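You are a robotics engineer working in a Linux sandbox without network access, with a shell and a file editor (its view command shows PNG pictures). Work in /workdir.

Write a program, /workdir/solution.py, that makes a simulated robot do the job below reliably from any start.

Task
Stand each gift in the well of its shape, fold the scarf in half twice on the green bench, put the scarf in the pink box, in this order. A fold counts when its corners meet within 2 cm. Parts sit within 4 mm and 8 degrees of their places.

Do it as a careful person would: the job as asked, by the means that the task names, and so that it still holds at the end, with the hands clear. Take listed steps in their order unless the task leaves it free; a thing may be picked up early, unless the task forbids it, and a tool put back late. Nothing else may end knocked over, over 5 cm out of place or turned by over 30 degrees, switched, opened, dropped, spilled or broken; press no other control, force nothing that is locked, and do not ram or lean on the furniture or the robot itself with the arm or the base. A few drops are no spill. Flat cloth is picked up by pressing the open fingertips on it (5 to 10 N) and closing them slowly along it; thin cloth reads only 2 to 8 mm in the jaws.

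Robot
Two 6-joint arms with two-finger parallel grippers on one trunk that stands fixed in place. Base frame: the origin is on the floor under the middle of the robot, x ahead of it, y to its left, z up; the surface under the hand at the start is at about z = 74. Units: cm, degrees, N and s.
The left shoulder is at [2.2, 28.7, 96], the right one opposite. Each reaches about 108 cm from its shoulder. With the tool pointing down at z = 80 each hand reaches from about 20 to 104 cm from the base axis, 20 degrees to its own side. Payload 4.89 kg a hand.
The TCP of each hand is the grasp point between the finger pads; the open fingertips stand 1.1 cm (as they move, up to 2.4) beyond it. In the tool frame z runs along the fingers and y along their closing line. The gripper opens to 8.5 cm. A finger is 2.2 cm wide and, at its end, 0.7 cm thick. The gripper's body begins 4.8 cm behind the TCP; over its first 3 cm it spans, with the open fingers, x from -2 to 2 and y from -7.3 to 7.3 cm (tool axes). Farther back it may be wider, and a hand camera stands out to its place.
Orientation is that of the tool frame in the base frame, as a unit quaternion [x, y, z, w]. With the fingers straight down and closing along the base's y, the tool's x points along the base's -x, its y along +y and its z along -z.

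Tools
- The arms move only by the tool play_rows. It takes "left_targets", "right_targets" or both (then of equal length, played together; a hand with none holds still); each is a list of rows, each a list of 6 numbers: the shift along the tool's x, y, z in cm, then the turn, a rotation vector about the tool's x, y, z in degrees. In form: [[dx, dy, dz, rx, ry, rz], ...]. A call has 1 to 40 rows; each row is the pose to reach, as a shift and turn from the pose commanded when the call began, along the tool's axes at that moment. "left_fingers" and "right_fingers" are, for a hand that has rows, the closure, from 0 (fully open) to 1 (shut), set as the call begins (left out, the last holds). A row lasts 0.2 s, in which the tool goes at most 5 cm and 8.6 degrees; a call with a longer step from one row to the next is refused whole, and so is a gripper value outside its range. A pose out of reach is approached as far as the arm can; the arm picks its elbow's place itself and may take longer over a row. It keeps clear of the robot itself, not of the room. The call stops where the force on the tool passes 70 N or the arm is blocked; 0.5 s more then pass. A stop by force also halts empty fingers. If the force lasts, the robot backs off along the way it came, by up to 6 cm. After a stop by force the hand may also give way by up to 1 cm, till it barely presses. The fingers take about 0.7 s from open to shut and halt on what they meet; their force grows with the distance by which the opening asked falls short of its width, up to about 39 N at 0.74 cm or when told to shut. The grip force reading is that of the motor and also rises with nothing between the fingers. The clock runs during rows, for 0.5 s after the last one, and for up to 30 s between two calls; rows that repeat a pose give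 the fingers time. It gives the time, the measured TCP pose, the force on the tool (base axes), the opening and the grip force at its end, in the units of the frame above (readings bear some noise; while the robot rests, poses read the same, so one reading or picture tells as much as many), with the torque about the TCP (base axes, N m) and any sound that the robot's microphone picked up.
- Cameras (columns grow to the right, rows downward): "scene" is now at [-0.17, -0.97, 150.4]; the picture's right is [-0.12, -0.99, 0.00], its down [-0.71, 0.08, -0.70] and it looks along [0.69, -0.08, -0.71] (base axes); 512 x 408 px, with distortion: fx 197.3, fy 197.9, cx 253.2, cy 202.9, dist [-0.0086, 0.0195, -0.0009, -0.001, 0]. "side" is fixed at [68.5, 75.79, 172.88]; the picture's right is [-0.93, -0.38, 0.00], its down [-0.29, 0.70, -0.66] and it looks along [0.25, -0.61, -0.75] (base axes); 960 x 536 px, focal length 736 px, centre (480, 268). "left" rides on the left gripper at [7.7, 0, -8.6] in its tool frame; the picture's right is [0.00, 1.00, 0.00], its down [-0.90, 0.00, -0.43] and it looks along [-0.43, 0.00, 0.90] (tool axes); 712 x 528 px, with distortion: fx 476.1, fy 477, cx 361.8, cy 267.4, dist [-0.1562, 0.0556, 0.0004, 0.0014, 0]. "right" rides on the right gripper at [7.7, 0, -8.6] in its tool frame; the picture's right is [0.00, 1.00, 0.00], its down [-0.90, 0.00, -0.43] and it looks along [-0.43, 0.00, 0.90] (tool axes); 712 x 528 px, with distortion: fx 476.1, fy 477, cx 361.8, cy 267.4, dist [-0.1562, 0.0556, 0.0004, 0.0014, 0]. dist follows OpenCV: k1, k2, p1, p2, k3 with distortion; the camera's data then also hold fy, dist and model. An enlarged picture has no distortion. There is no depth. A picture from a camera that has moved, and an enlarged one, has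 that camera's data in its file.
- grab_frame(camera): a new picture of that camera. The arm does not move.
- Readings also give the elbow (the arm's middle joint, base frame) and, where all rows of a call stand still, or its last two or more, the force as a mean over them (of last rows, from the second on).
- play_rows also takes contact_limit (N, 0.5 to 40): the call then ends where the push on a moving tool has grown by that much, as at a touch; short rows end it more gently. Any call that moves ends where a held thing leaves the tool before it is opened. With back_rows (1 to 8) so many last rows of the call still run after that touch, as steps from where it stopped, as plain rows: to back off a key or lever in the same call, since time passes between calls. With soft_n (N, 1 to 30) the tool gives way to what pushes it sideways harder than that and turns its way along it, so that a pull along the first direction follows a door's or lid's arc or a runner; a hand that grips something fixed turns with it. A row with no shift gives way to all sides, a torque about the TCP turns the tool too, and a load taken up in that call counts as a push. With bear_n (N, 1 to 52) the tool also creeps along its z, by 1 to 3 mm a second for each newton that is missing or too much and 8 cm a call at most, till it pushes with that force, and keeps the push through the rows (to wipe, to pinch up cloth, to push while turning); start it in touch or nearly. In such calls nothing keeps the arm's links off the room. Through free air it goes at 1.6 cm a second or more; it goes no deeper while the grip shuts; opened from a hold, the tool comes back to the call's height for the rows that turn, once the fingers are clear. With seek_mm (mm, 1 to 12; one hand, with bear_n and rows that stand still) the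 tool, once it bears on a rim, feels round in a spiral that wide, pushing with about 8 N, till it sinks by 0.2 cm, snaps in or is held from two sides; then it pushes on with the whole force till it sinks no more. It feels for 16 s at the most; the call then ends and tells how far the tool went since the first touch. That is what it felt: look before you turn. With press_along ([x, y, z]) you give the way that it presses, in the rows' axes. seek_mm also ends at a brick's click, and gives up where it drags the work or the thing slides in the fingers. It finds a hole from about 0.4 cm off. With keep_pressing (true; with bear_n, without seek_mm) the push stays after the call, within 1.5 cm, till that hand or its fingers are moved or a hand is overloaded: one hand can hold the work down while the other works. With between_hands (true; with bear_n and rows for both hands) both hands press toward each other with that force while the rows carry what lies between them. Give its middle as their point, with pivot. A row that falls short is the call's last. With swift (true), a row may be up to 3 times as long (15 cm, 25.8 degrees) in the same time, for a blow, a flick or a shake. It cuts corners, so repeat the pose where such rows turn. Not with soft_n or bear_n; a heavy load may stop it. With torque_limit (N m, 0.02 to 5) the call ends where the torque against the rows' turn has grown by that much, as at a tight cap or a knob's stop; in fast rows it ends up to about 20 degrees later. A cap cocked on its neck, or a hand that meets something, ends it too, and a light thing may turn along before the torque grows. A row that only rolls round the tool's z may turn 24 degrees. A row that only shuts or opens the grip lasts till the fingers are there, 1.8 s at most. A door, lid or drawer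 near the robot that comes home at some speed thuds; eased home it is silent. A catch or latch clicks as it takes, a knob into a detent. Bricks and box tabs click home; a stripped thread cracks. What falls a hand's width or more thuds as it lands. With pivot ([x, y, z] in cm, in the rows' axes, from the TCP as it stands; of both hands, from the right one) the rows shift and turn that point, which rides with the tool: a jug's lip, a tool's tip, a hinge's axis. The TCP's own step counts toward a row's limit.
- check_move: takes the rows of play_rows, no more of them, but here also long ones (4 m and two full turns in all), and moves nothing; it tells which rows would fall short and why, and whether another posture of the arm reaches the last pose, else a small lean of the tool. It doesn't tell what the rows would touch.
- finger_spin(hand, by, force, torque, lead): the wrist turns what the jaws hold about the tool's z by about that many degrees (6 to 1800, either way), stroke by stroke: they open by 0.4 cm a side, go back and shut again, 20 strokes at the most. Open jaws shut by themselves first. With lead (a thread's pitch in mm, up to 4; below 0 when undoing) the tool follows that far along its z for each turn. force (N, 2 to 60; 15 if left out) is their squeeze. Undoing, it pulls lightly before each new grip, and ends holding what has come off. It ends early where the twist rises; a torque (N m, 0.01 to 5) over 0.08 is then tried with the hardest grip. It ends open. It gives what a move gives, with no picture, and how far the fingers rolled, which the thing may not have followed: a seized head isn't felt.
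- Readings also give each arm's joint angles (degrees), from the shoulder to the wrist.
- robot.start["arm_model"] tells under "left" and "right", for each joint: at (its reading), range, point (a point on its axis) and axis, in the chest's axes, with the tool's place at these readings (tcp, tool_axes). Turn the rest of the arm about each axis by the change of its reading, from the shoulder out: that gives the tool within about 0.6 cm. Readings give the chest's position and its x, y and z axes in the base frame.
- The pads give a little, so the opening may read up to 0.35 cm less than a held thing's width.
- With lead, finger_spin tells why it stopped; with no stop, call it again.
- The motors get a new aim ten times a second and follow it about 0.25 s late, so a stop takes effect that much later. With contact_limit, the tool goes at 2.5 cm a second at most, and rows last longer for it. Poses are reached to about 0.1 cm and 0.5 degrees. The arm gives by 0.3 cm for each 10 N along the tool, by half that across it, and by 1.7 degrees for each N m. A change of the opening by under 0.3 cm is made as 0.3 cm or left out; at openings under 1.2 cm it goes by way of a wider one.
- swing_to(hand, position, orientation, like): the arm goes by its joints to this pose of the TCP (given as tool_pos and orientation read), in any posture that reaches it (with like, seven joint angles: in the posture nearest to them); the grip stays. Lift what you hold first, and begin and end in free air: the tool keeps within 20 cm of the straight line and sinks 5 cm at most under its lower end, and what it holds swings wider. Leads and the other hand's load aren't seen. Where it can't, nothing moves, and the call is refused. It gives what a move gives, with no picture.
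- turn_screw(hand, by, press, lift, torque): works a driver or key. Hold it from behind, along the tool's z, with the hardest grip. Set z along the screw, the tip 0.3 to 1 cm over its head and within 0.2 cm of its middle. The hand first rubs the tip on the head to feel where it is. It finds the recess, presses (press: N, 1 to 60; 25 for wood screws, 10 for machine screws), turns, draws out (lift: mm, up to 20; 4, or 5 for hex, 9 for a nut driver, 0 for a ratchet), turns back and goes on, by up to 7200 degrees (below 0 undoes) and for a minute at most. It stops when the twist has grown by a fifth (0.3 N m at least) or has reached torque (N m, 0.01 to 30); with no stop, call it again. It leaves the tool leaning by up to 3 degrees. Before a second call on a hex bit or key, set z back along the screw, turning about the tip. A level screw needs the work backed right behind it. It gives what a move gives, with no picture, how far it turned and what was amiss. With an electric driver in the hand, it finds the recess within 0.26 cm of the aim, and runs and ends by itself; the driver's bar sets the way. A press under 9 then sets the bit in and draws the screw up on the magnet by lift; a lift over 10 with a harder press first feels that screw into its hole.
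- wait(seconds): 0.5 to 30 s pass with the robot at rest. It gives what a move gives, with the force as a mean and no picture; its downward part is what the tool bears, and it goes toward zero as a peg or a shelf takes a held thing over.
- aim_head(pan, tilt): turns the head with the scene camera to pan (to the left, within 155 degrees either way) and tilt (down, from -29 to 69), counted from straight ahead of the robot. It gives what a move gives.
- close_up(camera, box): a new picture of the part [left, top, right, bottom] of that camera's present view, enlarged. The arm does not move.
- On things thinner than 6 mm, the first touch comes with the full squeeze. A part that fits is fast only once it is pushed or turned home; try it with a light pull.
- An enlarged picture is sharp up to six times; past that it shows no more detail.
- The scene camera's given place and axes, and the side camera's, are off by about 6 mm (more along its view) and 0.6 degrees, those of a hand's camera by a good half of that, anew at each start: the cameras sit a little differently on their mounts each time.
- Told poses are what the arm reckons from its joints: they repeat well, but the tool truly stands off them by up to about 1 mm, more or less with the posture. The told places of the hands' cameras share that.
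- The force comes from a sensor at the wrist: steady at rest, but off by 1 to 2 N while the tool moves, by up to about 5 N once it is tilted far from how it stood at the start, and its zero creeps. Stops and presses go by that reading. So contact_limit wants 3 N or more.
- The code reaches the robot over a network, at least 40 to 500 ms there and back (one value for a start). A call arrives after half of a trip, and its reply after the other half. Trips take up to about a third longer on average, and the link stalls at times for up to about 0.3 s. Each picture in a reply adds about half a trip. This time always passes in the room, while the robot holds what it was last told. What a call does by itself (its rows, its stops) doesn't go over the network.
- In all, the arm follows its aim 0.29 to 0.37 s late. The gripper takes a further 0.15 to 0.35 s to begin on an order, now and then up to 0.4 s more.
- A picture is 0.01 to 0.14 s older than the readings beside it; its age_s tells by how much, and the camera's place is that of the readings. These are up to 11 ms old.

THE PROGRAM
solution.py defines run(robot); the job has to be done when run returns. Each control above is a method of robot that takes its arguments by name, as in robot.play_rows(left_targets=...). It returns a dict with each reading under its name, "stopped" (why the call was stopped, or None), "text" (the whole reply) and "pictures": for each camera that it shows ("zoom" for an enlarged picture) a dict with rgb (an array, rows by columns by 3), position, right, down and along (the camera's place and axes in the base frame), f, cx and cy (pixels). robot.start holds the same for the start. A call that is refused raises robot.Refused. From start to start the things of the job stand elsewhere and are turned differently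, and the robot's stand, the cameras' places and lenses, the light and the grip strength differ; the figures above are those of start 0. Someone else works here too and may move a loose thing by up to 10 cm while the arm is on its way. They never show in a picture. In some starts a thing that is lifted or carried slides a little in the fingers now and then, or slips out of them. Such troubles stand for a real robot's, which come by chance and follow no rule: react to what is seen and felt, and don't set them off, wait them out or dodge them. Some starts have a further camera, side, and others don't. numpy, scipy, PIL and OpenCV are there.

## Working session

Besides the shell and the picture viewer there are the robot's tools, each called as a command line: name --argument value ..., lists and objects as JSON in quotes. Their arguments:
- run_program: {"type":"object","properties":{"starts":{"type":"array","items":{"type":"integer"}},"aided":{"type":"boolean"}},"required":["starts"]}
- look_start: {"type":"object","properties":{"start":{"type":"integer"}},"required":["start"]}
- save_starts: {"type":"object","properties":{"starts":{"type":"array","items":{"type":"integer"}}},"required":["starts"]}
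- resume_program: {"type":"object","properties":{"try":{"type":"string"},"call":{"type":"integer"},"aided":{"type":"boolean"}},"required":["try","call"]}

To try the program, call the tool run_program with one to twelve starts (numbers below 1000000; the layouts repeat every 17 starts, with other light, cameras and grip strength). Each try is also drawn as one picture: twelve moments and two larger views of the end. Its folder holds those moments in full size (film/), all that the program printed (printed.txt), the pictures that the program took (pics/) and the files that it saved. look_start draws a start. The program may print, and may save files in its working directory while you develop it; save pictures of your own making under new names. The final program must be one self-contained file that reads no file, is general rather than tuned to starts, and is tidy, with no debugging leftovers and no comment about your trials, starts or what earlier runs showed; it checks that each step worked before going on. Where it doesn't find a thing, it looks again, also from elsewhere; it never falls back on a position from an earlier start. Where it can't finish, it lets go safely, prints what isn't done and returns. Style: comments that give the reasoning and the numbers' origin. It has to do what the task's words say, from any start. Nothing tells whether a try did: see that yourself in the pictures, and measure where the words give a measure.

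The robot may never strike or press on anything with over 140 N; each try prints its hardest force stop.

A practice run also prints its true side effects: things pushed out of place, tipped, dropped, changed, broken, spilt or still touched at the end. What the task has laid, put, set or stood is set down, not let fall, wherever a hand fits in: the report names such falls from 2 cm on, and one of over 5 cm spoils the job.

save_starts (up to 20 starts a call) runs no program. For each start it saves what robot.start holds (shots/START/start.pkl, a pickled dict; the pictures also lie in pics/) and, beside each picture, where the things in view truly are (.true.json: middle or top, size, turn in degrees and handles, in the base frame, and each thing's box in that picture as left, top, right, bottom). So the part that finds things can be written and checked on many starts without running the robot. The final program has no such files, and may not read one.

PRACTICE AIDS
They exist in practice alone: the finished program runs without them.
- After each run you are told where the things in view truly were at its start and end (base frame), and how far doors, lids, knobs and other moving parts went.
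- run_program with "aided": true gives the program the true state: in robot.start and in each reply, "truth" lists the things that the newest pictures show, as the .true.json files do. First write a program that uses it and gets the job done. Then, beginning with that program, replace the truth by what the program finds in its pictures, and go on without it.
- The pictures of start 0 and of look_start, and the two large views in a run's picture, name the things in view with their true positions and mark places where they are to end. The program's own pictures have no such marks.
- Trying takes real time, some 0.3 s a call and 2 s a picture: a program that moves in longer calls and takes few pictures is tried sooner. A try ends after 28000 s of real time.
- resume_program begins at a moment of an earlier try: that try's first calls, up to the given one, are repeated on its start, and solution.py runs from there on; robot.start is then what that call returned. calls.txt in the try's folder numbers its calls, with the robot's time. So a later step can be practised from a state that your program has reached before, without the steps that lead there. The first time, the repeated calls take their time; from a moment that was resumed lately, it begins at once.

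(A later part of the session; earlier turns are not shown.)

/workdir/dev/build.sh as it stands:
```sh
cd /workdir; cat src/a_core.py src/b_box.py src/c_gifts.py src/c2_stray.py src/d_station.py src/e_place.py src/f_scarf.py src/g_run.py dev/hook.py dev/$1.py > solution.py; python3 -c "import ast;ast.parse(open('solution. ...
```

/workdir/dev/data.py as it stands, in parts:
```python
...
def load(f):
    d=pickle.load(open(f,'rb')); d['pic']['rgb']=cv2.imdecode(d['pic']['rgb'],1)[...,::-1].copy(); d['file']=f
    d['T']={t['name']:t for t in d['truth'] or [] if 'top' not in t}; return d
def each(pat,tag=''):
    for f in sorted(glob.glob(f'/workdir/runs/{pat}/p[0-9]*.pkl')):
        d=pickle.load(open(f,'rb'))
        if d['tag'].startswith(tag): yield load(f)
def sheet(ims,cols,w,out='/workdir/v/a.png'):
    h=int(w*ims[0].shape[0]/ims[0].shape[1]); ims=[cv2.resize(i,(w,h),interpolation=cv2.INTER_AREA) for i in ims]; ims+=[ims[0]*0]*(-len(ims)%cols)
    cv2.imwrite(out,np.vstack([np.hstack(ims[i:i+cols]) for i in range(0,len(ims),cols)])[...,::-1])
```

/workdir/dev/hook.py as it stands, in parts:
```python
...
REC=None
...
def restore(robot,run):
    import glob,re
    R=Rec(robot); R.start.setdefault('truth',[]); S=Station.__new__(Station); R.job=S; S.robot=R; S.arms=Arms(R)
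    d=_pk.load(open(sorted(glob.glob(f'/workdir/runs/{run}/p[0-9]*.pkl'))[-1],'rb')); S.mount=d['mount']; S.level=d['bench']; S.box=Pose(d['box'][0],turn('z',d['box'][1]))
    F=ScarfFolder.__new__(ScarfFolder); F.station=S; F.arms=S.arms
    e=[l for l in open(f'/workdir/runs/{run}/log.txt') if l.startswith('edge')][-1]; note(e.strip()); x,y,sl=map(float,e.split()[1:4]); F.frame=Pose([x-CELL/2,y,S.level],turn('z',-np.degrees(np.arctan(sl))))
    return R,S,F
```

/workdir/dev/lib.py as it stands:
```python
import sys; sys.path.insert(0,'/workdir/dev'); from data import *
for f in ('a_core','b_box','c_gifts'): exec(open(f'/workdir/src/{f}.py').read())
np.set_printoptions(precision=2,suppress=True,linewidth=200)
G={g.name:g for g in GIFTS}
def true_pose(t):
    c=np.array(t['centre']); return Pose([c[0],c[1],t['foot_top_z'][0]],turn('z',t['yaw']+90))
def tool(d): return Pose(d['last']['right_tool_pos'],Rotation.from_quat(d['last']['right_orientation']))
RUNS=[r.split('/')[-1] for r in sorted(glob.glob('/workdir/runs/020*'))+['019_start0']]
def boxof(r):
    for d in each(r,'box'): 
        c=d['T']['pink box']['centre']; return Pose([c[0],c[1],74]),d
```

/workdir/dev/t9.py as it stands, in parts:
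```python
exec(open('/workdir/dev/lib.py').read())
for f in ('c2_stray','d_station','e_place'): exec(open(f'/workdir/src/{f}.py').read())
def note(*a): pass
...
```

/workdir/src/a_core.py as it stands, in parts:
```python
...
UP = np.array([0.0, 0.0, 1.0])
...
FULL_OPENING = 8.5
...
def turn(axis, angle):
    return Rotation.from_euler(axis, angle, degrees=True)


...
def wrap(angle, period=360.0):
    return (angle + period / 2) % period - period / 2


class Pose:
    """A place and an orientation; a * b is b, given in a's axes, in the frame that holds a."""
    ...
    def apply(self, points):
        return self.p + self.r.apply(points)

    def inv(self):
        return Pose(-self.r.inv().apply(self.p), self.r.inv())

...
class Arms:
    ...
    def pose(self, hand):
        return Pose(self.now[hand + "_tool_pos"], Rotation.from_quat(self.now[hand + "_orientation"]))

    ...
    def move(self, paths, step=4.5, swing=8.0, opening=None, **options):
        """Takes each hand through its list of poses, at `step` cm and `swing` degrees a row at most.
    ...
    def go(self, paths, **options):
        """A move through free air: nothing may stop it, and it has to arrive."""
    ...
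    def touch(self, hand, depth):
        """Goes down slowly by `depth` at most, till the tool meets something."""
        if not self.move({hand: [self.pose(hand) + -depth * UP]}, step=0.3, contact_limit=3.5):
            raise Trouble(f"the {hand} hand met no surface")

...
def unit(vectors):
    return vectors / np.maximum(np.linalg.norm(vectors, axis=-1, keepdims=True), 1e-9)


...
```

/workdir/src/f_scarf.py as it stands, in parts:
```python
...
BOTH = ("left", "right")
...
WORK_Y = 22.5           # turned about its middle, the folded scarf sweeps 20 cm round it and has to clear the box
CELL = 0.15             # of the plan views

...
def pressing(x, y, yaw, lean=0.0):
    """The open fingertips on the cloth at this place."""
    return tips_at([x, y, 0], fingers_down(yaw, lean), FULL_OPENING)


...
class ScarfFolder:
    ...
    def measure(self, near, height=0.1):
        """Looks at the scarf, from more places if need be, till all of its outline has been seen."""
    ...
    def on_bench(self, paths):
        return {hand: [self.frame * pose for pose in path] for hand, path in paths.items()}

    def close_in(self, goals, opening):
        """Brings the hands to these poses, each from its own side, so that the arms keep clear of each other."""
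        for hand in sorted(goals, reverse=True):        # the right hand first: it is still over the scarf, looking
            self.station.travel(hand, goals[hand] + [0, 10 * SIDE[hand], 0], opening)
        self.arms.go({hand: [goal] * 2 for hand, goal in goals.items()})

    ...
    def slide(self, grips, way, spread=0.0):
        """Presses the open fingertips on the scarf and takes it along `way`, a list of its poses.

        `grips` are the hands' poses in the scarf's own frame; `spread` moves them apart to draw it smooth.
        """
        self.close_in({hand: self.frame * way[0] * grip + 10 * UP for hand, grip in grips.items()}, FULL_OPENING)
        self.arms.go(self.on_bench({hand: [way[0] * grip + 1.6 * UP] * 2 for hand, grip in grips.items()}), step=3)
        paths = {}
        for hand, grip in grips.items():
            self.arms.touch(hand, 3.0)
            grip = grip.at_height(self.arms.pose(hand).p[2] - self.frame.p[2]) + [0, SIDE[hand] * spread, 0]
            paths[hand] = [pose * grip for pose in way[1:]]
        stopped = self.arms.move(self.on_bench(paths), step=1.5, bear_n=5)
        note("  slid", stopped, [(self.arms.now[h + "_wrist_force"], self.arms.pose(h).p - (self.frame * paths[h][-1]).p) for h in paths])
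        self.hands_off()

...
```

View /workdir/runs/046_start1735/film.png

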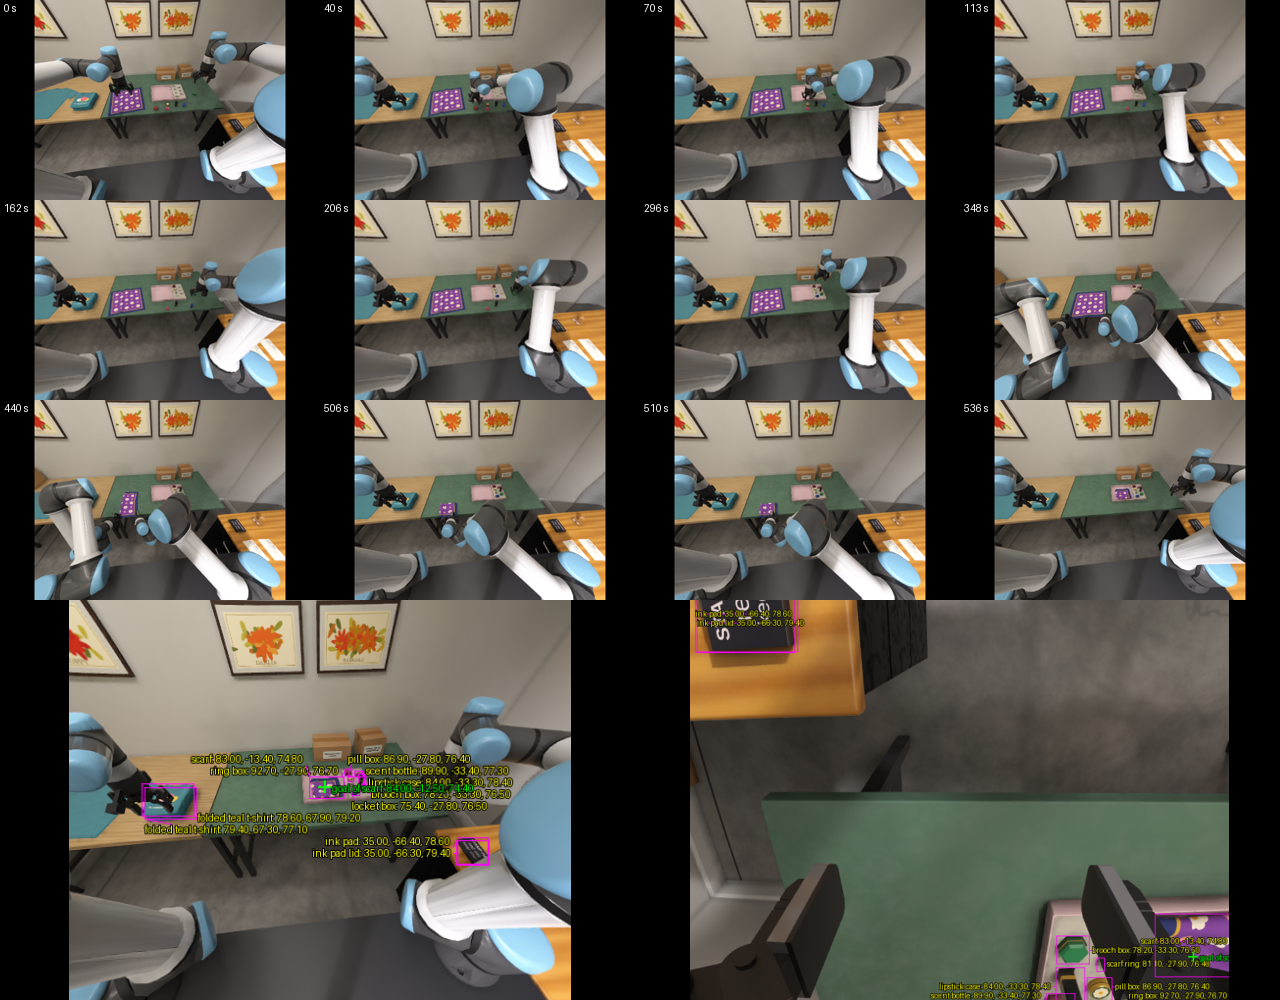

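```bash
cd /workdir; cat > dev/shear.py <<'E'
import glob,re,numpy as np,sys
for f in sorted(glob.glob('/workdir/runs/0[2-9]*/log.txt')):
    L=open(f).read().split('\n'); prev=None; slid=None
    for l in L:
        if l.startswith('  slid None') or l.startswith('  slid st'): slid=re.findall(r'\(\[([-\d., ]+)\], ',l)
        m=re.match(r'\s+true (\[\[.*\]\]) d (\[.*?\])',l)
        if m:
            c=np.array(eval(m[1])); d=np.array(eval(m[2]))
            if prev is not None and slid and (prev[1]<4).sum()>=2:
                k=prev[1]<4
                way=np.linalg.norm(c-prev[0],axis=1).max()
                print(f.split('/')[-2],'way %4.1f'%way,prev[1][k],'->',d[k],slid)
            prev=(c,d); slid=None
        if 'gripped' in l: prev=None
E
python3 dev/shear.py
```

```text
023_start15 way 29.9 [1.2 2.1] -> [0.9 2.3] ['1.8, 1.2, 3.3', '1.9, -1.1, 4.5']
023_start15 way 16.2 [0.9 1.  0.3 0.7 1.2 1.1] -> [0.5 0.6 0.2 0.6 0.4 0.7] ['-2.2, -0.2, 4.2', '3.2, -0.8, 7.2']
023_start15 way  7.8 [0.5 0.6 0.2 0.6 0.4 0.7] -> [0.6 1.6 2.4 1.1 3.  4. ] ['2.2, 0.1, 3.5']
023_start15 way  0.4 [0.6 1.6 2.4 1.1 3. ] -> [0.7 1.8 2.4 1.1 3.1] ['1.4, 0.4, 1.7']
024_start3 way 29.5 [1.8 1.8] -> [1.3 2.3] ['1.0, 1.5, 4.2', '1.6, -0.8, 5.0']
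028_start3 way 29.4 [0.9 0.7] -> [1.1 0.8] ['1.0, 1.5, 3.7', '1.2, -2.3, 5.0']
032_start1706 way 28.5 [2.4 0.9] -> [2.  1.2] ['0.7, 2.1, 4.3', '1.9, -1.2, 4.2']
035_start1723 way 24.2 [0.9 1.6] -> [0.7 1.6] ['0.6, 0.3, 1.7', '1.5, -2.4, 6.9']
035_start1723 way  5.7 [0.7 1.6] -> [0.8 1.3] ['0.3, 1.9, 2.2', '0.5, 1.2, 3.6']
035_start1723 way 21.4 [1.8 2.6 1.3 1.9 3.  3.2] -> [1.6 2.1 1.5 1.4 3.  3.2] ['-0.4, 1.5, 2.1', '3.3, -0.4, 9.5']
035_start1723 way  1.3 [1.6 2.1 1.5 1.4 3.  3.2] -> [1.6 1.9 1.4 1.1 3.  3.1] ['0.0, 1.4, 1.8', '0.8, 1.0, 2.3']
036_start1735 way 29.9 [1.  1.4] -> [1.  1.3] ['1.0, 0.7, 3.5', '-0.4, -2.0, 5.7']
036_start1735 way 22.3 [0.8 2.1 1.1 1.3 1.8 3.1] -> [0.5 1.7 1.1 1.2 1.6 2.8] ['0.3, 0.8, 3.4', '5.0, -0.3, 13.1']
036_start1735 way  0.7 [0.5 1.7 1.1 1.2 1.6 2.8] -> [0.5 1.8 1.1 1.3 1.6 2.9] ['1.5, -0.2, 2.9', '2.4, 2.4, 4.6']
036_start1740 way 29.2 [1.  1.9] -> [0.9 1.9] ['0.1, 1.8, 3.9', '0.7, -1.5, 5.6']
036_start1740 way 22.5 [1.7 2.5 1.7 1.7 2.  3.5] -> [1.7 2.7 1.7 1.8 2.  3.7] ['-0.3, 1.1, 3.3', '6.0, -1.5, 12.9']
036_start1740 way  0.7 [1.7 2.7 1.7 1.8 2.  3.7] -> [1.6 2.5 1.8 1.7 2.  3.6] ['-0.2, 1.6, 3.3', '1.9, 2.2, 4.2']
037_start1740 way 29.1 [0.6 3.8] -> [0.6 3.6] ['0.0, 2.0, 5.2', '0.0, -1.4, 3.6']
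037_start1740 way  0.9 [0.6 3.6] -> [0.7 3.7] ['1.2, 0.2, 3.3', '0.5, -0.8, 2.6']
037_start1740 way 20.8 [0.9 0.7 3.6 3.8 0.7] -> [1.4 0.8 3.9 3.5 1.2] ['-0.7, 1.1, 3.7', '5.5, -2.4, 13.9']
039_start1740 way 29.5 [0.4 1.1] -> [0.5 0.9] ['0.3, 1.9, 4.5', '0.1, -2.2, 4.2']
039_start1740 way 21.0 [1.3 2.3 0.3 1.5 1.6 2.4] -> [1.2 2.3 0.3 1.8 1.4 2.5] ['-0.7, 2.0, 3.2', '4.6, -1.7, 12.9']
039_start1740 way  0.8 [1.2 2.3 0.3 1.8 1.4 2.5] -> [1.1 2.5 0.4 1.8 1.4 2.8] ['0.4, 1.9, 3.6', '1.6, 1.2, 2.2']
046_start1735 way 28.2 [0.6 0.8] -> [1.8 1.6] ['1.1, 0.9, 4.7', '0.6, -1.7, 6.2']
046_start1735 way  1.5 [1.8 1.6] -> [1.9 1.7] ['1.9, 0.7, 2.8', '0.1, -0.1, 1.9']
046_start1735 way 21.4 [2.3 0.8 1.4 1.5 1.2 1. ] -> [2.1 0.5 1.6 1.9 1.  1.6] ['0.0, 0.7, 1.7', '4.6, -0.5, 12.4']
046_start1760 way 30.1 [0.6 0.8] -> [0.4 0.8] ['1.4, 2.3, 6.3', '1.8, -2.4, 6.1']
046_start1760 way  0.6 [0.4 0.8] -> [0.5 1. ] ['2.6, -0.3, 3.6', '1.1, -1.4, 4.2']
046_start1760 way 21.2 [0.7 0.5 0.6 1.  1.3 0.5] -> [0.6 0.5 0.5 1.  0.2 1. ] ['0.3, 0.5, 2.2', '5.4, -2.5, 11.4']
046_start1760 way  0.5 [0.6 0.5 0.5 1.  0.2 1. ] -> [0.7 0.5 0.5 1.1 0.3 1. ] ['-0.2, 0.1, 2.3', '0.7, 0.0, 2.2']
```

```bash
cd /workdir; for r in runs/046*; do ls -l --time-style=full-iso $r/p000.pkl $r/film.png | awk '{print $7,$9}'; done; nproc; cat > dev/v1.py <<'E'
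exec(open('/workdir/dev/lib.py').read())
run=sys.argv[1]; lo,hi=int(sys.argv[2]),int(sys.argv[3])
ims=[]
for d in each(run):
    if lo<=d['call']<=hi and d['tag'].startswith(sys.argv[4] if len(sys.argv)>4 else 'measure'):
        im=d['pic']['rgb'].copy(); cv2.putText(im,str(d['call'])+' '+d['tag'][:30],(10,25),0,.7,(255,255,0),2); ims.append(im); print(d['call'],d['tag'])
sheet(ims,3 if len(ims)>4 else 2,600)
E
python3 dev/v1.py 046_start1735 283 358
```

```text
00:00:00.000000000 runs/046_start1735/film.png
03:48:29.938604233 runs/046_start1735/p000.pkl
00:00:00.000000000 runs/046_start1760/film.png
03:48:31.545652847 runs/046_start1760/p000.pkl
2
285 measure fold first_fold
298 measure quarter_turn second_fold
304 measure quarter_turn second_fold
317 measure line_up bring_to_grip fold
322 measure line_up bring_to_grip fold
344 measure fold second_fold
356 measure quarter_turn pack
```

View /workdir/v/a.png

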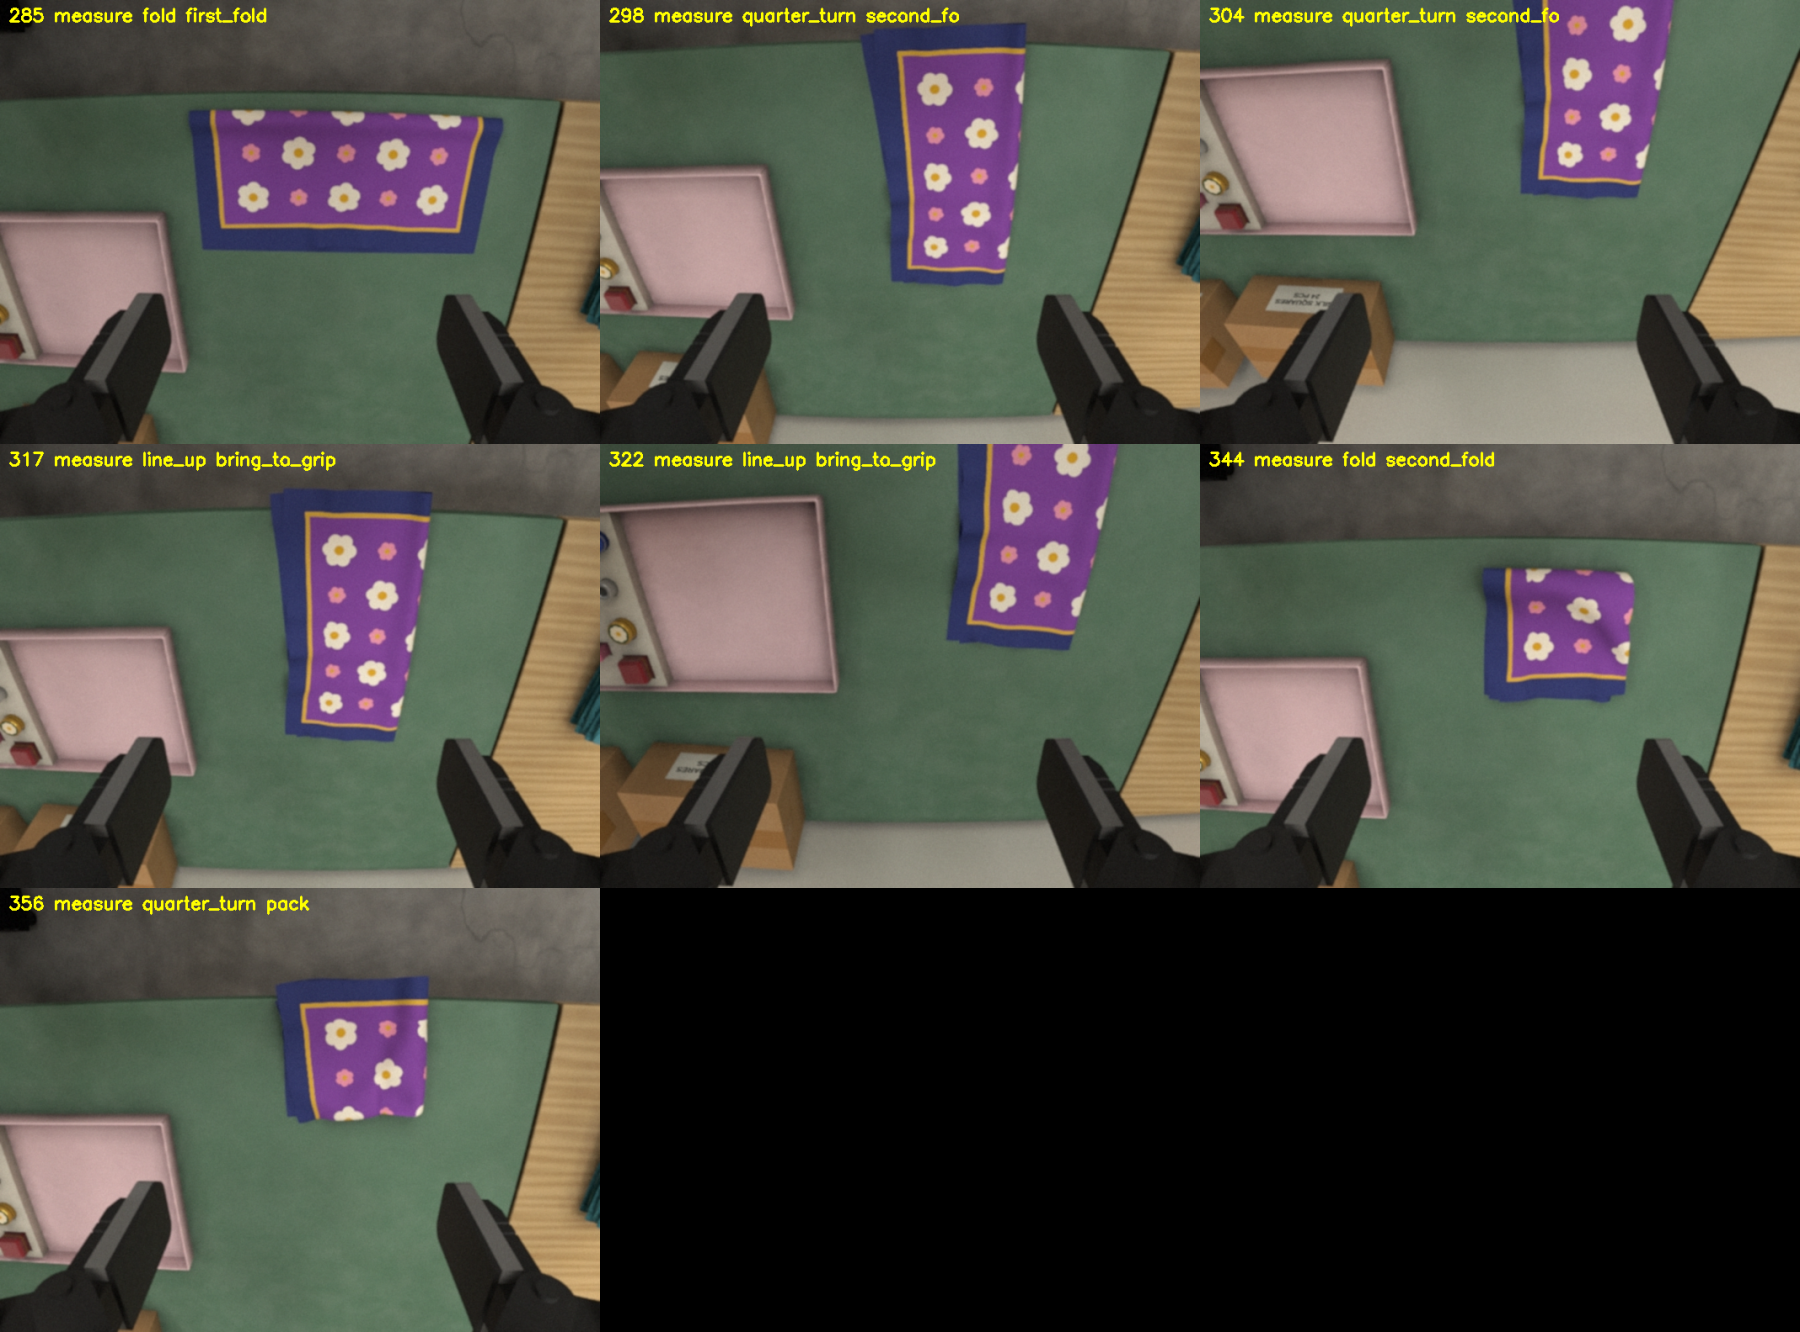

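```bash
cd /workdir; python3 - <<'E'
p='src/f_scarf.py'; s=open(p).read()
s=s.replace("step=1.5, bear_n=5)","step=1.5, bear_n=PRESS)").replace("CELL = 0.15 ","PRESS = 5.0             # each hand's push on the cloth that it slides\nCELL = 0.15 ")
open(p,'w').write(s)
E
cat > dev/g11.py <<'E'
def twist():
    REC.grab_frame(camera='scene'); c=F.frame.inv().apply(REC.seen['scarf']['own_corners'])
    a,b=c[0]-c[1],c[3]-c[2]; ang=wrap(np.degrees(np.arctan2(b[1],b[0])-np.arctan2(a[1],a[0])))
    note('   twist',round(ang,1),'top yaw',round(np.degrees(np.arctan2(a[1],a[0]))-90,1),'gaps',np.linalg.norm(c[0]-c[3]).round(1),np.linalg.norm(c[1]-c[2]).round(1),'mid',c.mean(0))
def run(robot):
    global PRESS,F
    R,S,F=restore(robot,'046_start1735')
    grips={"left": pressing(0, 11, 0), "right": pressing(0, -13, 90)}
    shares=np.linspace(0,1,11); xs=np.interp(shares,np.linspace(0,1,6),[10.89,16.3,18.4,18.8,18.0,18.31-2.4]); ys=np.interp(shares,[0,.3],[22.27,WORK_Y])
    way=[Pose([x,y,0],turn('z',-0.8*(1-s)-90*s)) for x,y,s in zip(xs,ys,shares)]
    twist()
    for PRESS in (5,5,9,9,3,3,9,9):
        note('press',PRESS); F.slide(grips,way); way=way[::-1]; twist()
E
sh dev/build.sh g11
```

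```text
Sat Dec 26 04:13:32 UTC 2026
```

resume_program --try "046_start1735" --call 285 --aided true

```text
start 1735: the program ran to its end; ended at 512 s after 73 calls; force stops 0; side effects: none; picture: runs/047_start1735/film.png
truly, at the start (base frame, cm): ring box middle [62.0, -3.7, 75.5], turned 144.0 degrees; scent bottle middle [60.1, -14.9, 76.2], turned -123.0 degrees; pill box middle [65.7, -15.8, 75.2], turned 114.0 degrees; lipstick case middle [64.2, -24.0, 77.2], turned 21.0 degrees; scarf ring middle [66.7, -38.5, 75.2], turned -24.0 degrees; brooch box middle [78.7, -48.4, 75.4], turned -71.0 degrees; locket box middle [63.7, -32.2, 75.3], turned -20.0 degrees; scarf middle [78.0, 26.6, 74.1], its own corners [[57.7, 41.4, 74.0], [62.6, 6.6, 74.0], [98.3, 11.5, 74.0], [93.3, 46.6, 74.0]], 100% lying open; green bench top [92.7, -12.5, 74.0], turned -90.0 degrees; pink box top [84.0, -12.5, 74.4], turned -90.0 degrees
truly, at the end (base frame, cm): ring box middle [92.7, -27.9, 76.7], turned 180.0 degrees; scent bottle middle [89.9, -33.4, 77.3], turned 90.0 degrees; pill box middle [86.9, -27.8, 76.4], turned 114.0 degrees; lipstick case middle [84.0, -33.3, 78.4], turned 0.0 degrees; scarf ring middle [81.1, -27.9, 76.4], turned -23.0 degrees; brooch box middle [78.2, -33.3, 76.5], turned -150.0 degrees; locket box middle [75.4, -27.8, 76.5], turned -90.0 degrees; scarf middle [68.8, 22.0, 74.3], its own corners [[77.6, 38.9, 74.0], [76.7, 4.8, 74.0], [77.2, 5.7, 74.0], [75.4, 38.4, 74.0]], 42% lying open; green bench top [92.7, -12.5, 74.0], turned -90.0 degrees; pink box top [84.0, -12.5, 74.4], turned -90.0 degrees; folded teal t-shirt middle [78.6, 67.9, 79.2], turned -91.0 degrees; folded teal t-shirt middle [79.4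, 67.3, 77.1], turned -89.0 degrees; folded teal t-shirt middle [79.2, 67.7, 75.0], turned -89.0 degrees; pink box middle [84.0, -18.5, 75.5], turned -90.0 degrees
truly, parts that move: ink pad lid turns from 0 (shut) to 175 (open) degrees: -0 at the start, -0 to -0 on the way, -0 at the end
```

```bash
cd /workdir; cat runs/047*/log.txt | sed 's/array//g' | cut -c1-200
```

```text
edge 57.67907214126521 -0.21071311155463945 0.0
   twist 0.2 top yaw -1.0 gaps 0.6 0.8 mid [19.52 22.19  0.04]
press 5
  slid None [([0.8, 1.8, 4.2], ([ 0.07,  0.01, -0.03])), ([1.2, -1.6, 4.5], ([ 0.08, -0.11, -0.04]))]
   twist 1.6 top yaw -90.0 gaps 0.3 1.0 mid [15.92 13.96 -0.06]
press 5
  slid None [([2.9, 0.1, 5.5], ([ 0.15,  0.04, -0.03])), ([1.1, 0.8, 3.3], ([ 0.1 , -0.01,  0.  ]))]
   twist 1.3 top yaw -1.0 gaps 0.4 0.8 mid [19.5  22.09  0.01]
press 9
  slid None [([0.9, 2.8, 8.7], ([ 0.11,  0.14, -0.05])), ([2.9, -2.6, 9.5], ([ 0.17, -0.08, -0.08]))]
   twist 3.5 top yaw -90.0 gaps 0.9 1.4 mid [16.02 14.19  0.01]
press 9
  slid None [([3.8, -1.5, 8.4], ([ 0.22,  0.02, -0.05])), ([3.0, 0.1, 8.5], ([ 0.14, -0.05, -0.07]))]
   twist 2.0 top yaw -1.0 gaps 0.9 0.8 mid [19.35 22.26  0.04]
press 3
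  slid None [([1.6, 1.1, 3.1], ([ 0.02,  0.  , -0.01])), ([0.1, -0.9, 2.7], ([-0.07, -0.05, -0.01]))]
   twist 5.1 top yaw -88.9 gaps 2.3 1.1 mid [16.2  14.71  0.01]
press 3
  slid None [([1.3, -1.2, 2.0], ([0.03, 0.04, 0.  ])), ([0.2, 0.3, 2.1], ([-0.02, -0.05, -0.03]))]
   twist 3.9 top yaw -0.8 gaps 2.0 0.6 mid [18.77 22.06  0.01]
press 9
  slid None [([1.6, 2.7, 8.2], ([ 0.08,  0.06, -0.06])), ([2.0, -3.0, 9.4], ([ 0.22, -0.12, -0.08]))]
   twist 5.2 top yaw -89.5 gaps 2.4 1.0 mid [16.17 14.61 -0.01]
press 9
  slid None [([4.0, -1.1, 8.1], ([ 0.28, -0.02, -0.16])), ([2.9, 0.8, 8.6], ([ 0.15, -0.02, -0.07]))]
   twist 4.7 top yaw -1.5 gaps 2.3 1.0 mid [19.12 22.16 -0.01]
```

```bash
cd /workdir; cat > dev/shear2.py <<'E'
import glob,re,numpy as np,sys
np.set_printoptions(precision=1,suppress=True,sign='+',floatmode='fixed')
def gaps(c):
    ey=c[3]-c[2]; ey/=np.linalg.norm(ey); ex=np.array([ey[1],-ey[0],0]); M=np.array([ex,ey])
    return np.r_[M@(c[0]-c[3]),M@(c[1]-c[2])]
for f in sorted(glob.glob('/workdir/runs/0[2-9]*/log.txt')):
    L=open(f).read().split('\n'); st=[]; on=False
    for l in L:
        m=re.match(r'\s+true (\[\[.*\]\]) d (\[.*?\])',l)
        if m:
            c=np.array(eval(m[1])); d=np.array(eval(m[2]))
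            if d[0]>30 and d[2]<5 and d[3]<5 and d[5]>30: st.append(gaps(c))
    if len(st)>1: print(f.split('/')[-2].ljust(15),'left x,y right x,y',st[0],'->',st[-1],'change',st[1]-st[0])
E
python3 dev/shear2.py
```

```text
023_start15     left x,y right x,y [-0.2 -0.5 -0.8 +0.3] -> [-0.1 -0.6 -0.9 +0.2] change [+0.1 -0.1 -0.1 -0.1]
024_start3      left x,y right x,y [-0.6 -0.3 -0.6 +0.5] -> [-0.3 -0.3 -0.8 +0.4] change [+0.3 +0.0 -0.2 -0.1]
028_start3      left x,y right x,y [+0.6 -0.6 -0.5 -0.3] -> [+0.8 -0.7 -0.6 -0.5] change [+0.2 -0.1 -0.1 -0.2]
032_start1706   left x,y right x,y [-1.2 -0.5 -0.7 +0.2] -> [+0.4 +0.2 -1.1 -0.1] change [+1.6 +0.7 -0.4 -0.3]
035_start1723   left x,y right x,y [-0.5 +0.7 +1.2 +1.0] -> [+0.6 +0.5 +1.2 +0.1] change [+1.0 -0.2 +0.3 -0.4]
036_start1735   left x,y right x,y [-0.5 +0.5 +0.9 +1.0] -> [-0.2 +0.5 +0.8 +0.9] change [+0.3 +0.0 -0.1 -0.1]
036_start1740   left x,y right x,y [-0.1 +0.7 +0.8 +1.5] -> [-0.0 +0.7 +0.8 +1.4] change [+0.1 +0.0 -0.1 -0.1]
037_start1740   left x,y right x,y [+0.1 -0.4 -3.1 +1.6] -> [+0.2 -0.4 -3.2 +1.2] change [+0.1 +0.1 +0.0 -0.3]
039_start1740   left x,y right x,y [+0.0 -0.3 -0.7 +0.2] -> [+0.2 -0.4 -0.7 +0.0] change [+0.2 -0.1 +0.0 -0.2]
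046_start1735   left x,y right x,y [-0.6 -0.2 -0.7 +0.3] -> [+1.8 -0.6 -1.5 -0.6] change [+2.3 -0.3 -0.9 -0.7]
046_start1760   left x,y right x,y [-0.5 -0.3 -0.8 -0.1] -> [-0.4 -0.3 -0.9 -0.3] change [+0.2 +0.1 -0.0 -0.1]
```

```bash
cd /workdir; python3 - <<'E'
p='src/f_scarf.py'; s=open(p).read()
a="""            paths[hand] = [pose * grip for pose in way[1:]]
"""
b="""            paths[hand] = [self.frame.inv() * self.arms.pose(hand)] * STILL + [pose * grip for pose in way[1:]]
        note("  touch", [self.arms.now[h + "_wrist_force"] for h in paths])
"""
assert a in s; s=s.replace(a,b).replace("step=1.5, bear_n=PRESS)","step=STEP, bear_n=PRESS)").replace("CELL = 0.15 ","STILL, STEP = 4, 1.5\nCELL = 0.15 ")
open(p,'w').write(s)
E
cat > dev/g11.py <<'E'
def twist():
    REC.grab_frame(camera='scene'); c=F.frame.inv().apply(REC.seen['scarf']['own_corners'])
    ey=unit(c[3]-c[2]); M=np.array([[ey[1],-ey[0],0],ey]); g=np.r_[M@(c[0]-c[3]),M@(c[1]-c[2])]
    note('   gaps',g,'change',g-twist.g); twist.g=g
twist.g=0
def run(robot):
    global PRESS,F,STILL,STEP
    R,S,F=restore(robot,'046_start1735')
    shares=np.linspace(0,1,13); xs=np.interp(shares,np.linspace(0,1,6),[10.89,16.3,18.4,18.8,18.0,18.31-2.4]); ys=np.interp(shares,[0,.3],[22.27,WORK_Y])
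    way=[Pose([x,y,0],turn('z',-0.8*(1-s)-90*s)) for x,y,s in zip(xs,ys,shares)]
    twist()
    for PRESS,STILL,STEP,yaw in ((7,5,1.5,0),)*2+((7,5,4.5,0),)*2+((7,5,1.5,-80),)*2:
        grips={"left": pressing(0, 11, yaw), "right": pressing(0, -13, 90)}
        note('press',PRESS,STILL,STEP,yaw); F.slide(grips,way); way=way[::-1]; twist()
E
sh dev/build.sh g11
```

```text
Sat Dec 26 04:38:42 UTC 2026
```

resume_program --try "046_start1735" --call 285 --aided true

```text
start 1735: the program ran to its end; ended at 484 s after 55 calls; force stops 0; side effects: none; picture: runs/048_start1735/film.png
truly, at the start (base frame, cm): ring box middle [62.0, -3.7, 75.5], turned 144.0 degrees; scent bottle middle [60.1, -14.9, 76.2], turned -123.0 degrees; pill box middle [65.7, -15.8, 75.2], turned 114.0 degrees; lipstick case middle [64.2, -24.0, 77.2], turned 21.0 degrees; scarf ring middle [66.7, -38.5, 75.2], turned -24.0 degrees; brooch box middle [78.7, -48.4, 75.4], turned -71.0 degrees; locket box middle [63.7, -32.2, 75.3], turned -20.0 degrees; scarf middle [78.0, 26.6, 74.1], its own corners [[57.7, 41.4, 74.0], [62.6, 6.6, 74.0], [98.3, 11.5, 74.0], [93.3, 46.6, 74.0]], 100% lying open; green bench top [92.7, -12.5, 74.0], turned -90.0 degrees; pink box top [84.0, -12.5, 74.4], turned -90.0 degrees
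truly, at the end (base frame, cm): ring box middle [92.7, -27.9, 76.7], turned 180.0 degrees; scent bottle middle [89.9, -33.4, 77.3], turned 90.0 degrees; pill box middle [86.9, -27.8, 76.4], turned 114.0 degrees; lipstick case middle [84.0, -33.3, 78.4], turned 0.0 degrees; scarf ring middle [81.1, -27.9, 76.4], turned -23.0 degrees; brooch box middle [78.2, -33.3, 76.5], turned -150.0 degrees; locket box middle [75.4, -27.8, 76.5], turned -90.0 degrees; scarf middle [68.9, 22.3, 74.2], its own corners [[76.0, 39.7, 74.0], [77.1, 5.0, 74.1], [77.8, 5.2, 74.0], [74.4, 39.2, 74.0]], 43% lying open; green bench top [92.7, -12.5, 74.0], turned -90.0 degrees; pink box top [84.0, -12.5, 74.4], turned -90.0 degrees; folded teal t-shirt middle [78.6, 67.9, 79.2], turned -91.0 degrees; folded teal t-shirt middle [79.4, 67.3, 77.1], turned -89.0 degrees; folded teal t-shirt middle [79.2, 67.7, 75.0], turned -89.0 degrees; pink box middle [84.0, -18.5, 75.5], turned -90.0 degrees
```

```bash
cd /workdir; cat runs/048*/log.txt | sed 's/array//g' | cut -c1-200
```

```text
edge 57.67907214126521 -0.21071311155463945 0.0
   gaps [-0.6  -0.21 -0.7   0.29] change [-0.6  -0.21 -0.7   0.29]
press 7 5 1.5 0
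  touch [[-0.2, -0.4, 0.7], [-0.9, -0.1, 1.6]]
  slid None [([1.3, 2.3, 7.3], ([ 0.13,  0.11, -0.06])), ([1.1, -2.8, 7.5], ([ 0.18, -0.1 , -0.08]))]
   gaps [ 1.03  0.44 -1.22 -0.32] change [ 1.63  0.64 -0.52 -0.61]
press 7 5 1.5 0
  touch [[0.5, -0.4, 0.5], [-0.8, 0.0, 0.9]]
  slid None [([3.1, -0.7, 6.8], ([ 0.21, -0.03, -0.04])), ([1.1, 0.1, 5.4], ([ 0.09, -0.05, -0.01]))]
   gaps [ 0.92  0.47 -1.01 -0.17] change [-0.11  0.03  0.22  0.16]
press 7 5 4.5 0
  touch [[0.6, -0.7, 1.4], [-1.1, 0.1, 1.5]]
  slid None [([1.6, 1.9, 6.5], ([ 0.05,  0.06, -0.06])), ([1.8, -1.6, 6.1], ([ 0.07, -0.11, -0.03]))]
   gaps [ 1.34  0.21 -1.39 -0.51] change [ 0.43 -0.26 -0.38 -0.34]
press 7 5 4.5 0
  touch [[-0.1, -0.5, 0.3], [-0.7, -0.1, 1.3]]
  slid None [([3.2, -1.2, 6.3], ([ 0.2 ,  0.01, -0.03])), ([1.1, 0.5, 6.0], ([ 0.09,  0.04, -0.02]))]
   gaps [ 2.1  -0.12 -0.94 -0.3 ] change [ 0.76 -0.33  0.45  0.2 ]
press 7 5 1.5 -80
  touch [[0.1, -0.4, -0.4], [-1.1, 0.1, 1.4]]
  slid None [([1.3, 2.3, 7.6], ([ 0.14,  0.15, -0.02])), ([1.2, -2.4, 7.2], ([ 0.11, -0.06, -0.07]))]
   gaps [ 2.29 -0.22 -1.19 -0.54] change [ 0.19 -0.1  -0.25 -0.24]
press 7 5 1.5 -80
  touch [[-0.4, -0.6, 0.6], [-0.4, 0.3, 1.0]]
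  slid None [([3.2, -1.5, 6.3], ([ 0.21,  0.  , -0.1 ])), ([1.7, 1.4, 6.4], ([ 0.05,  0.01, -0.07]))]
   gaps [ 1.64  0.34 -0.72 -0.13] change [-0.65  0.56  0.47  0.41]
```

```bash
cd /workdir; python3 - <<'E'
s=open('dev/g11.py').read()
i=s.index("    for PRESS")
s=s[:i]+'''    for PRESS,STILL,STEP in ((5,3,1.5),):
        grips={"left": pressing(6, 12, 0, 12), "right": pressing(0.8, -13.8, 90)}
        note('press',PRESS,STILL,STEP); F.slide(grips,way); way=way[::-1]; twist()
    F.measure(np.array([18,22,0]))
'''
open('dev/g11.py','w').write(s)
E
sh dev/build.sh g11
```

```text
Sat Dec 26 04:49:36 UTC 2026
```

resume_program --try "046_start1735" --call 285 --aided true

```text
start 1735: the program ran to its end; ended at 402 s after 21 calls; force stops 0; side effects: none; picture: runs/049_start1735/film.png
truly, at the start (base frame, cm): ring box middle [62.0, -3.7, 75.5], turned 144.0 degrees; scent bottle middle [60.1, -14.9, 76.2], turned -123.0 degrees; pill box middle [65.7, -15.8, 75.2], turned 114.0 degrees; lipstick case middle [64.2, -24.0, 77.2], turned 21.0 degrees; scarf ring middle [66.7, -38.5, 75.2], turned -24.0 degrees; brooch box middle [78.7, -48.4, 75.4], turned -71.0 degrees; locket box middle [63.7, -32.2, 75.3], turned -20.0 degrees; scarf middle [78.0, 26.6, 74.1], its own corners [[57.7, 41.4, 74.0], [62.6, 6.6, 74.0], [98.3, 11.5, 74.0], [93.3, 46.6, 74.0]], 100% lying open; green bench top [92.7, -12.5, 74.0], turned -90.0 degrees; pink box top [84.0, -12.5, 74.4], turned -90.0 degrees
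truly, at the end (base frame, cm): ring box middle [92.7, -27.9, 76.7], turned 180.0 degrees; scent bottle middle [89.9, -33.4, 77.3], turned 90.0 degrees; pill box middle [86.9, -27.8, 76.4], turned 114.0 degrees; lipstick case middle [84.0, -33.3, 78.4], turned 0.0 degrees; scarf ring middle [81.1, -27.9, 76.4], turned -23.0 degrees; brooch box middle [78.2, -33.3, 76.5], turned -150.0 degrees; locket box middle [75.4, -27.8, 76.5], turned -90.0 degrees; scarf middle [72.6, 23.8, 74.2], its own corners [[91.4, 18.9, 74.1], [56.2, 13.9, 74.2], [57.6, 13.0, 74.0], [91.7, 19.0, 74.0]], 48% lying open; green bench top [92.7, -12.5, 74.0], turned -90.0 degrees; pink box top [84.0, -12.5, 74.4], turned -90.0 degrees; folded teal t-shirt middle [78.6, 67.9, 79.2], turned -91.0 degrees; folded teal t-shirt middle [79.4, 67.3, 77.1], turned -89.0 degrees
```

resume_program --try "046_start1735" --call 285 --aided true

```text
start 1735: the program ran to its end; ended at 402 s after 21 calls; force stops 0; side effects: none; picture: runs/050_start1735/film.png
truly, at the start (base frame, cm): ring box middle [62.0, -3.7, 75.5], turned 144.0 degrees; scent bottle middle [60.1, -14.9, 76.2], turned -123.0 degrees; pill box middle [65.7, -15.8, 75.2], turned 114.0 degrees; lipstick case middle [64.2, -24.0, 77.2], turned 21.0 degrees; scarf ring middle [66.7, -38.5, 75.2], turned -24.0 degrees; brooch box middle [78.7, -48.4, 75.4], turned -71.0 degrees; locket box middle [63.7, -32.2, 75.3], turned -20.0 degrees; scarf middle [78.0, 26.6, 74.1], its own corners [[57.7, 41.4, 74.0], [62.6, 6.6, 74.0], [98.3, 11.5, 74.0], [93.3, 46.6, 74.0]], 100% lying open; green bench top [92.7, -12.5, 74.0], turned -90.0 degrees; pink box top [84.0, -12.5, 74.4], turned -90.0 degrees
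truly, at the end (base frame, cm): ring box middle [92.7, -27.9, 76.7], turned 180.0 degrees; scent bottle middle [89.9, -33.4, 77.3], turned 90.0 degrees; pill box middle [86.9, -27.8, 76.4], turned 114.0 degrees; lipstick case middle [84.0, -33.3, 78.4], turned 0.0 degrees; scarf ring middle [81.1, -27.9, 76.4], turned -23.0 degrees; brooch box middle [78.2, -33.3, 76.5], turned -150.0 degrees; locket box middle [75.4, -27.8, 76.5], turned -90.0 degrees; scarf middle [72.6, 23.8, 74.2], its own corners [[91.4, 18.9, 74.1], [56.2, 13.9, 74.2], [57.6, 13.0, 74.0], [91.7, 19.0, 74.0]], 48% lying open; green bench top [92.7, -12.5, 74.0], turned -90.0 degrees; pink box top [84.0, -12.5, 74.4], turned -90.0 degrees; folded teal t-shirt middle [78.6, 67.9, 79.2], turned -91.0 degrees; folded teal t-shirt middle [79.4, 67.3, 77.1], turned -89.0 degrees
```

```bash
cd /workdir; cat runs/049*/log.txt runs/050*/log.txt | sed 's/array//g' | cut -c1-200
```

```text
edge 57.67907214126521 -0.21071311155463945 0.0
   gaps [-0.6  -0.21 -0.7   0.29] change [-0.6  -0.21 -0.7   0.29]
press 5 3 1.5
  touch [[0.5, -1.0, 0.8], [-0.9, -0.2, 1.7]]
  slid None [([1.6, -0.4, 0.6], ([-0.03, -0.04,  0.  ])), ([0.9, -1.6, 5.4], ([ 0.08, -0.12, -0.04]))]
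   gaps [ 0.05 -0.31 -1.13 -1.22] change [ 0.64 -0.1  -0.42 -1.51]
  piece [14.91 24.3 ] 10.1 35.6 18.4 near [-2.66 30.4 ] [-1.14 13.44] views 2
     true [[33.8, 19.1, 0.1], [-1.4, 14.1, 0.2], [-0.0, 13.2, -0.0], [34.1, 19.2, -0.0]] d [35.6, 34.3, 0.3, 1.7, 35.9, 34.6] top 2.7
edge 57.67907214126521 -0.21071311155463945 0.0
   gaps [-0.6  -0.21 -0.7   0.29] change [-0.6  -0.21 -0.7   0.29]
press 5 3 1.5
  touch [[0.5, -1.0, 0.8], [-0.9, -0.2, 1.7]]
  slid None [([1.6, -0.4, 0.6], ([-0.03, -0.04,  0.  ])), ([0.9, -1.6, 5.4], ([ 0.08, -0.12, -0.04]))]
   gaps [ 0.05 -0.31 -1.13 -1.22] change [ 0.64 -0.1  -0.42 -1.51]
  piece [14.93 24.3 ] 10.1 35.63 18.4 near [-2.66 30.4 ] [-1.14 13.44] views 2
     true [[33.8, 19.1, 0.1], [-1.4, 14.1, 0.2], [-0.0, 13.2, -0.0], [34.1, 19.2, -0.0]] d [35.6, 34.3, 0.3, 1.7, 35.9, 34.6] top 2.7
```

```bash
cd /workdir; ls runs/050*/film; cat runs/050*/calls.txt | tail -22; python3 dev/v1.py 050_start1735 0 999; python3 - <<'E'
import pickle,glob
d=pickle.load(open(sorted(glob.glob('/workdir/runs/050*/p0*.pkl'))[1],'rb')); print(d['last']['text'])
E
```

```text
00_371s.png
01_371s.png
02_371s.png
03_371s.png
04_371s.png
05_391s.png
06_391s.png
07_393s.png
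08_393s.png
09_393s.png
10_402s.png
11_402s.png
285 371.2 s grab_frame
286 371.2 s grab_frame
287 374.9 s play_rows
288 377.8 s play_rows
289 379.3 s play_rows
290 380.7 s play_rows
291 382.6 s play_rows
292 384.7 s play_rows
293 391.1 s play_rows
294 393.2 s play_rows
295 393.2 s grab_frame
296 396.9 s play_rows
297 397.0 s check_move
298 397.0 s check_move
299 399.7 s play_rows
300 399.8 s grab_frame
301 399.9 s check_move
302 400.0 s check_move
303 400.0 s check_move
304 400.1 s check_move
305 401.9 s play_rows
306 402.0 s grab_frame
15 measure <module> _run_code
21 measure <module> _run_code
clock: 393.2
left_tool_pos: [82.49, 26.58, 86.17]
left_orientation: [0.705, 0.701, -0.074, 0.074]
left_wrist_force: [0.9, -0.6, -0.5]
left_ft_torque: [0.09, 0.14, -0.01]
left_grip_width: 8.53
left_grasp_force: 0.1
left_joint angles: [-2.3, 45.3, 0.0, 68.7, 113.6, 78.0, -92.6]
left_elbow: [36.2, 42.52, 125.89]
right_tool_pos: [56.64, 11.41, 85.89]
right_orientation: [-0.002, 1.0, 0.002, 0.0]
right_wrist_force: [-0.4, 0.5, 0.6]
right_ft_torque: [-0.04, -0.05, 0.0]
right_grip_width: 8.53
right_grasp_force: 0.0
right_joint angles: [36.0, 40.5, 0.0, 77.3, 118.0, 89.8, 35.8]
right_elbow: [27.9, -25.2, 128.32]
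left joints allow a turn about the tool's z of: [80.0, -260.0]
right joints allow a turn about the tool's z of: [140.0, -210.0]
chest position: [-0.0, 0.0, 96.01]
chest axes: [[1.0, 0.0001, 0.0], [-0.0001, 1.0, 0.0], [0.0, 0.0, 1.0]]
head pan, tilt: [-5.4, 45.3]
```

View /workdir/v/a.png

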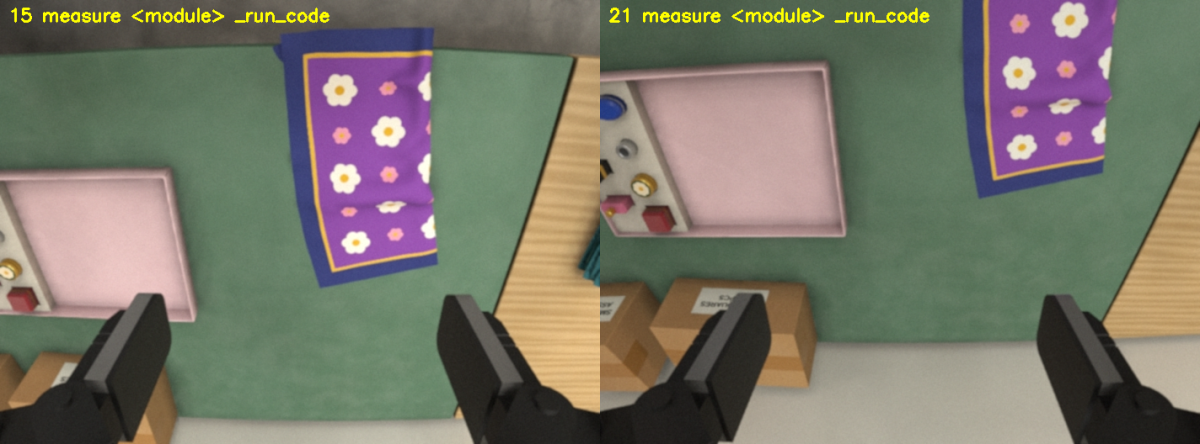

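```bash
cd /workdir; cat > dev/g12.py <<'E'
def run(robot):
    R,S,F=restore(robot,'046_start1735'); A=S.arms
    def show(tag): note(tag,[(A.now[h+'_wrist_force'],round(A.pose(h).p[2]-z0[h],2)) for h in BOTH]); 
    for lean in (0,15):
        grips={"left": pressing(26, 34, 0, lean), "right": pressing(26, 9, 0)}
        F.close_in({h:F.frame*g+10*UP for h,g in grips.items()},FULL_OPENING)
        A.go(F.on_bench({h:[g+1.0*UP]*2 for h,g in grips.items()}),step=3)
        for h in BOTH: A.touch(h,3)
        z0={h:A.pose(h).p[2] for h in BOTH}; P={h:A.pose(h) for h in BOTH}; show('touched')
        for up in ((0.3,0),(0,0.3)):
            A.move({h:[P[h]+u*UP]*2 for h,u in zip(BOTH,up)}); show('raised %s'%(up,))
            A.move({h:[A.pose(h)]*12 for h in BOTH},bear_n=5); show('  bear'); note('     ',A.now['text'].split('\n')[0][:200],[l for l in A.now['text'].split('\n') if ':' not in l or 'bear' in l or 'press' in l])
        A.go({h:[P[h]+3*UP]*2 for h in BOTH})
E
sh dev/build.sh g12
```

```text
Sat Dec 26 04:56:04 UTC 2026
```

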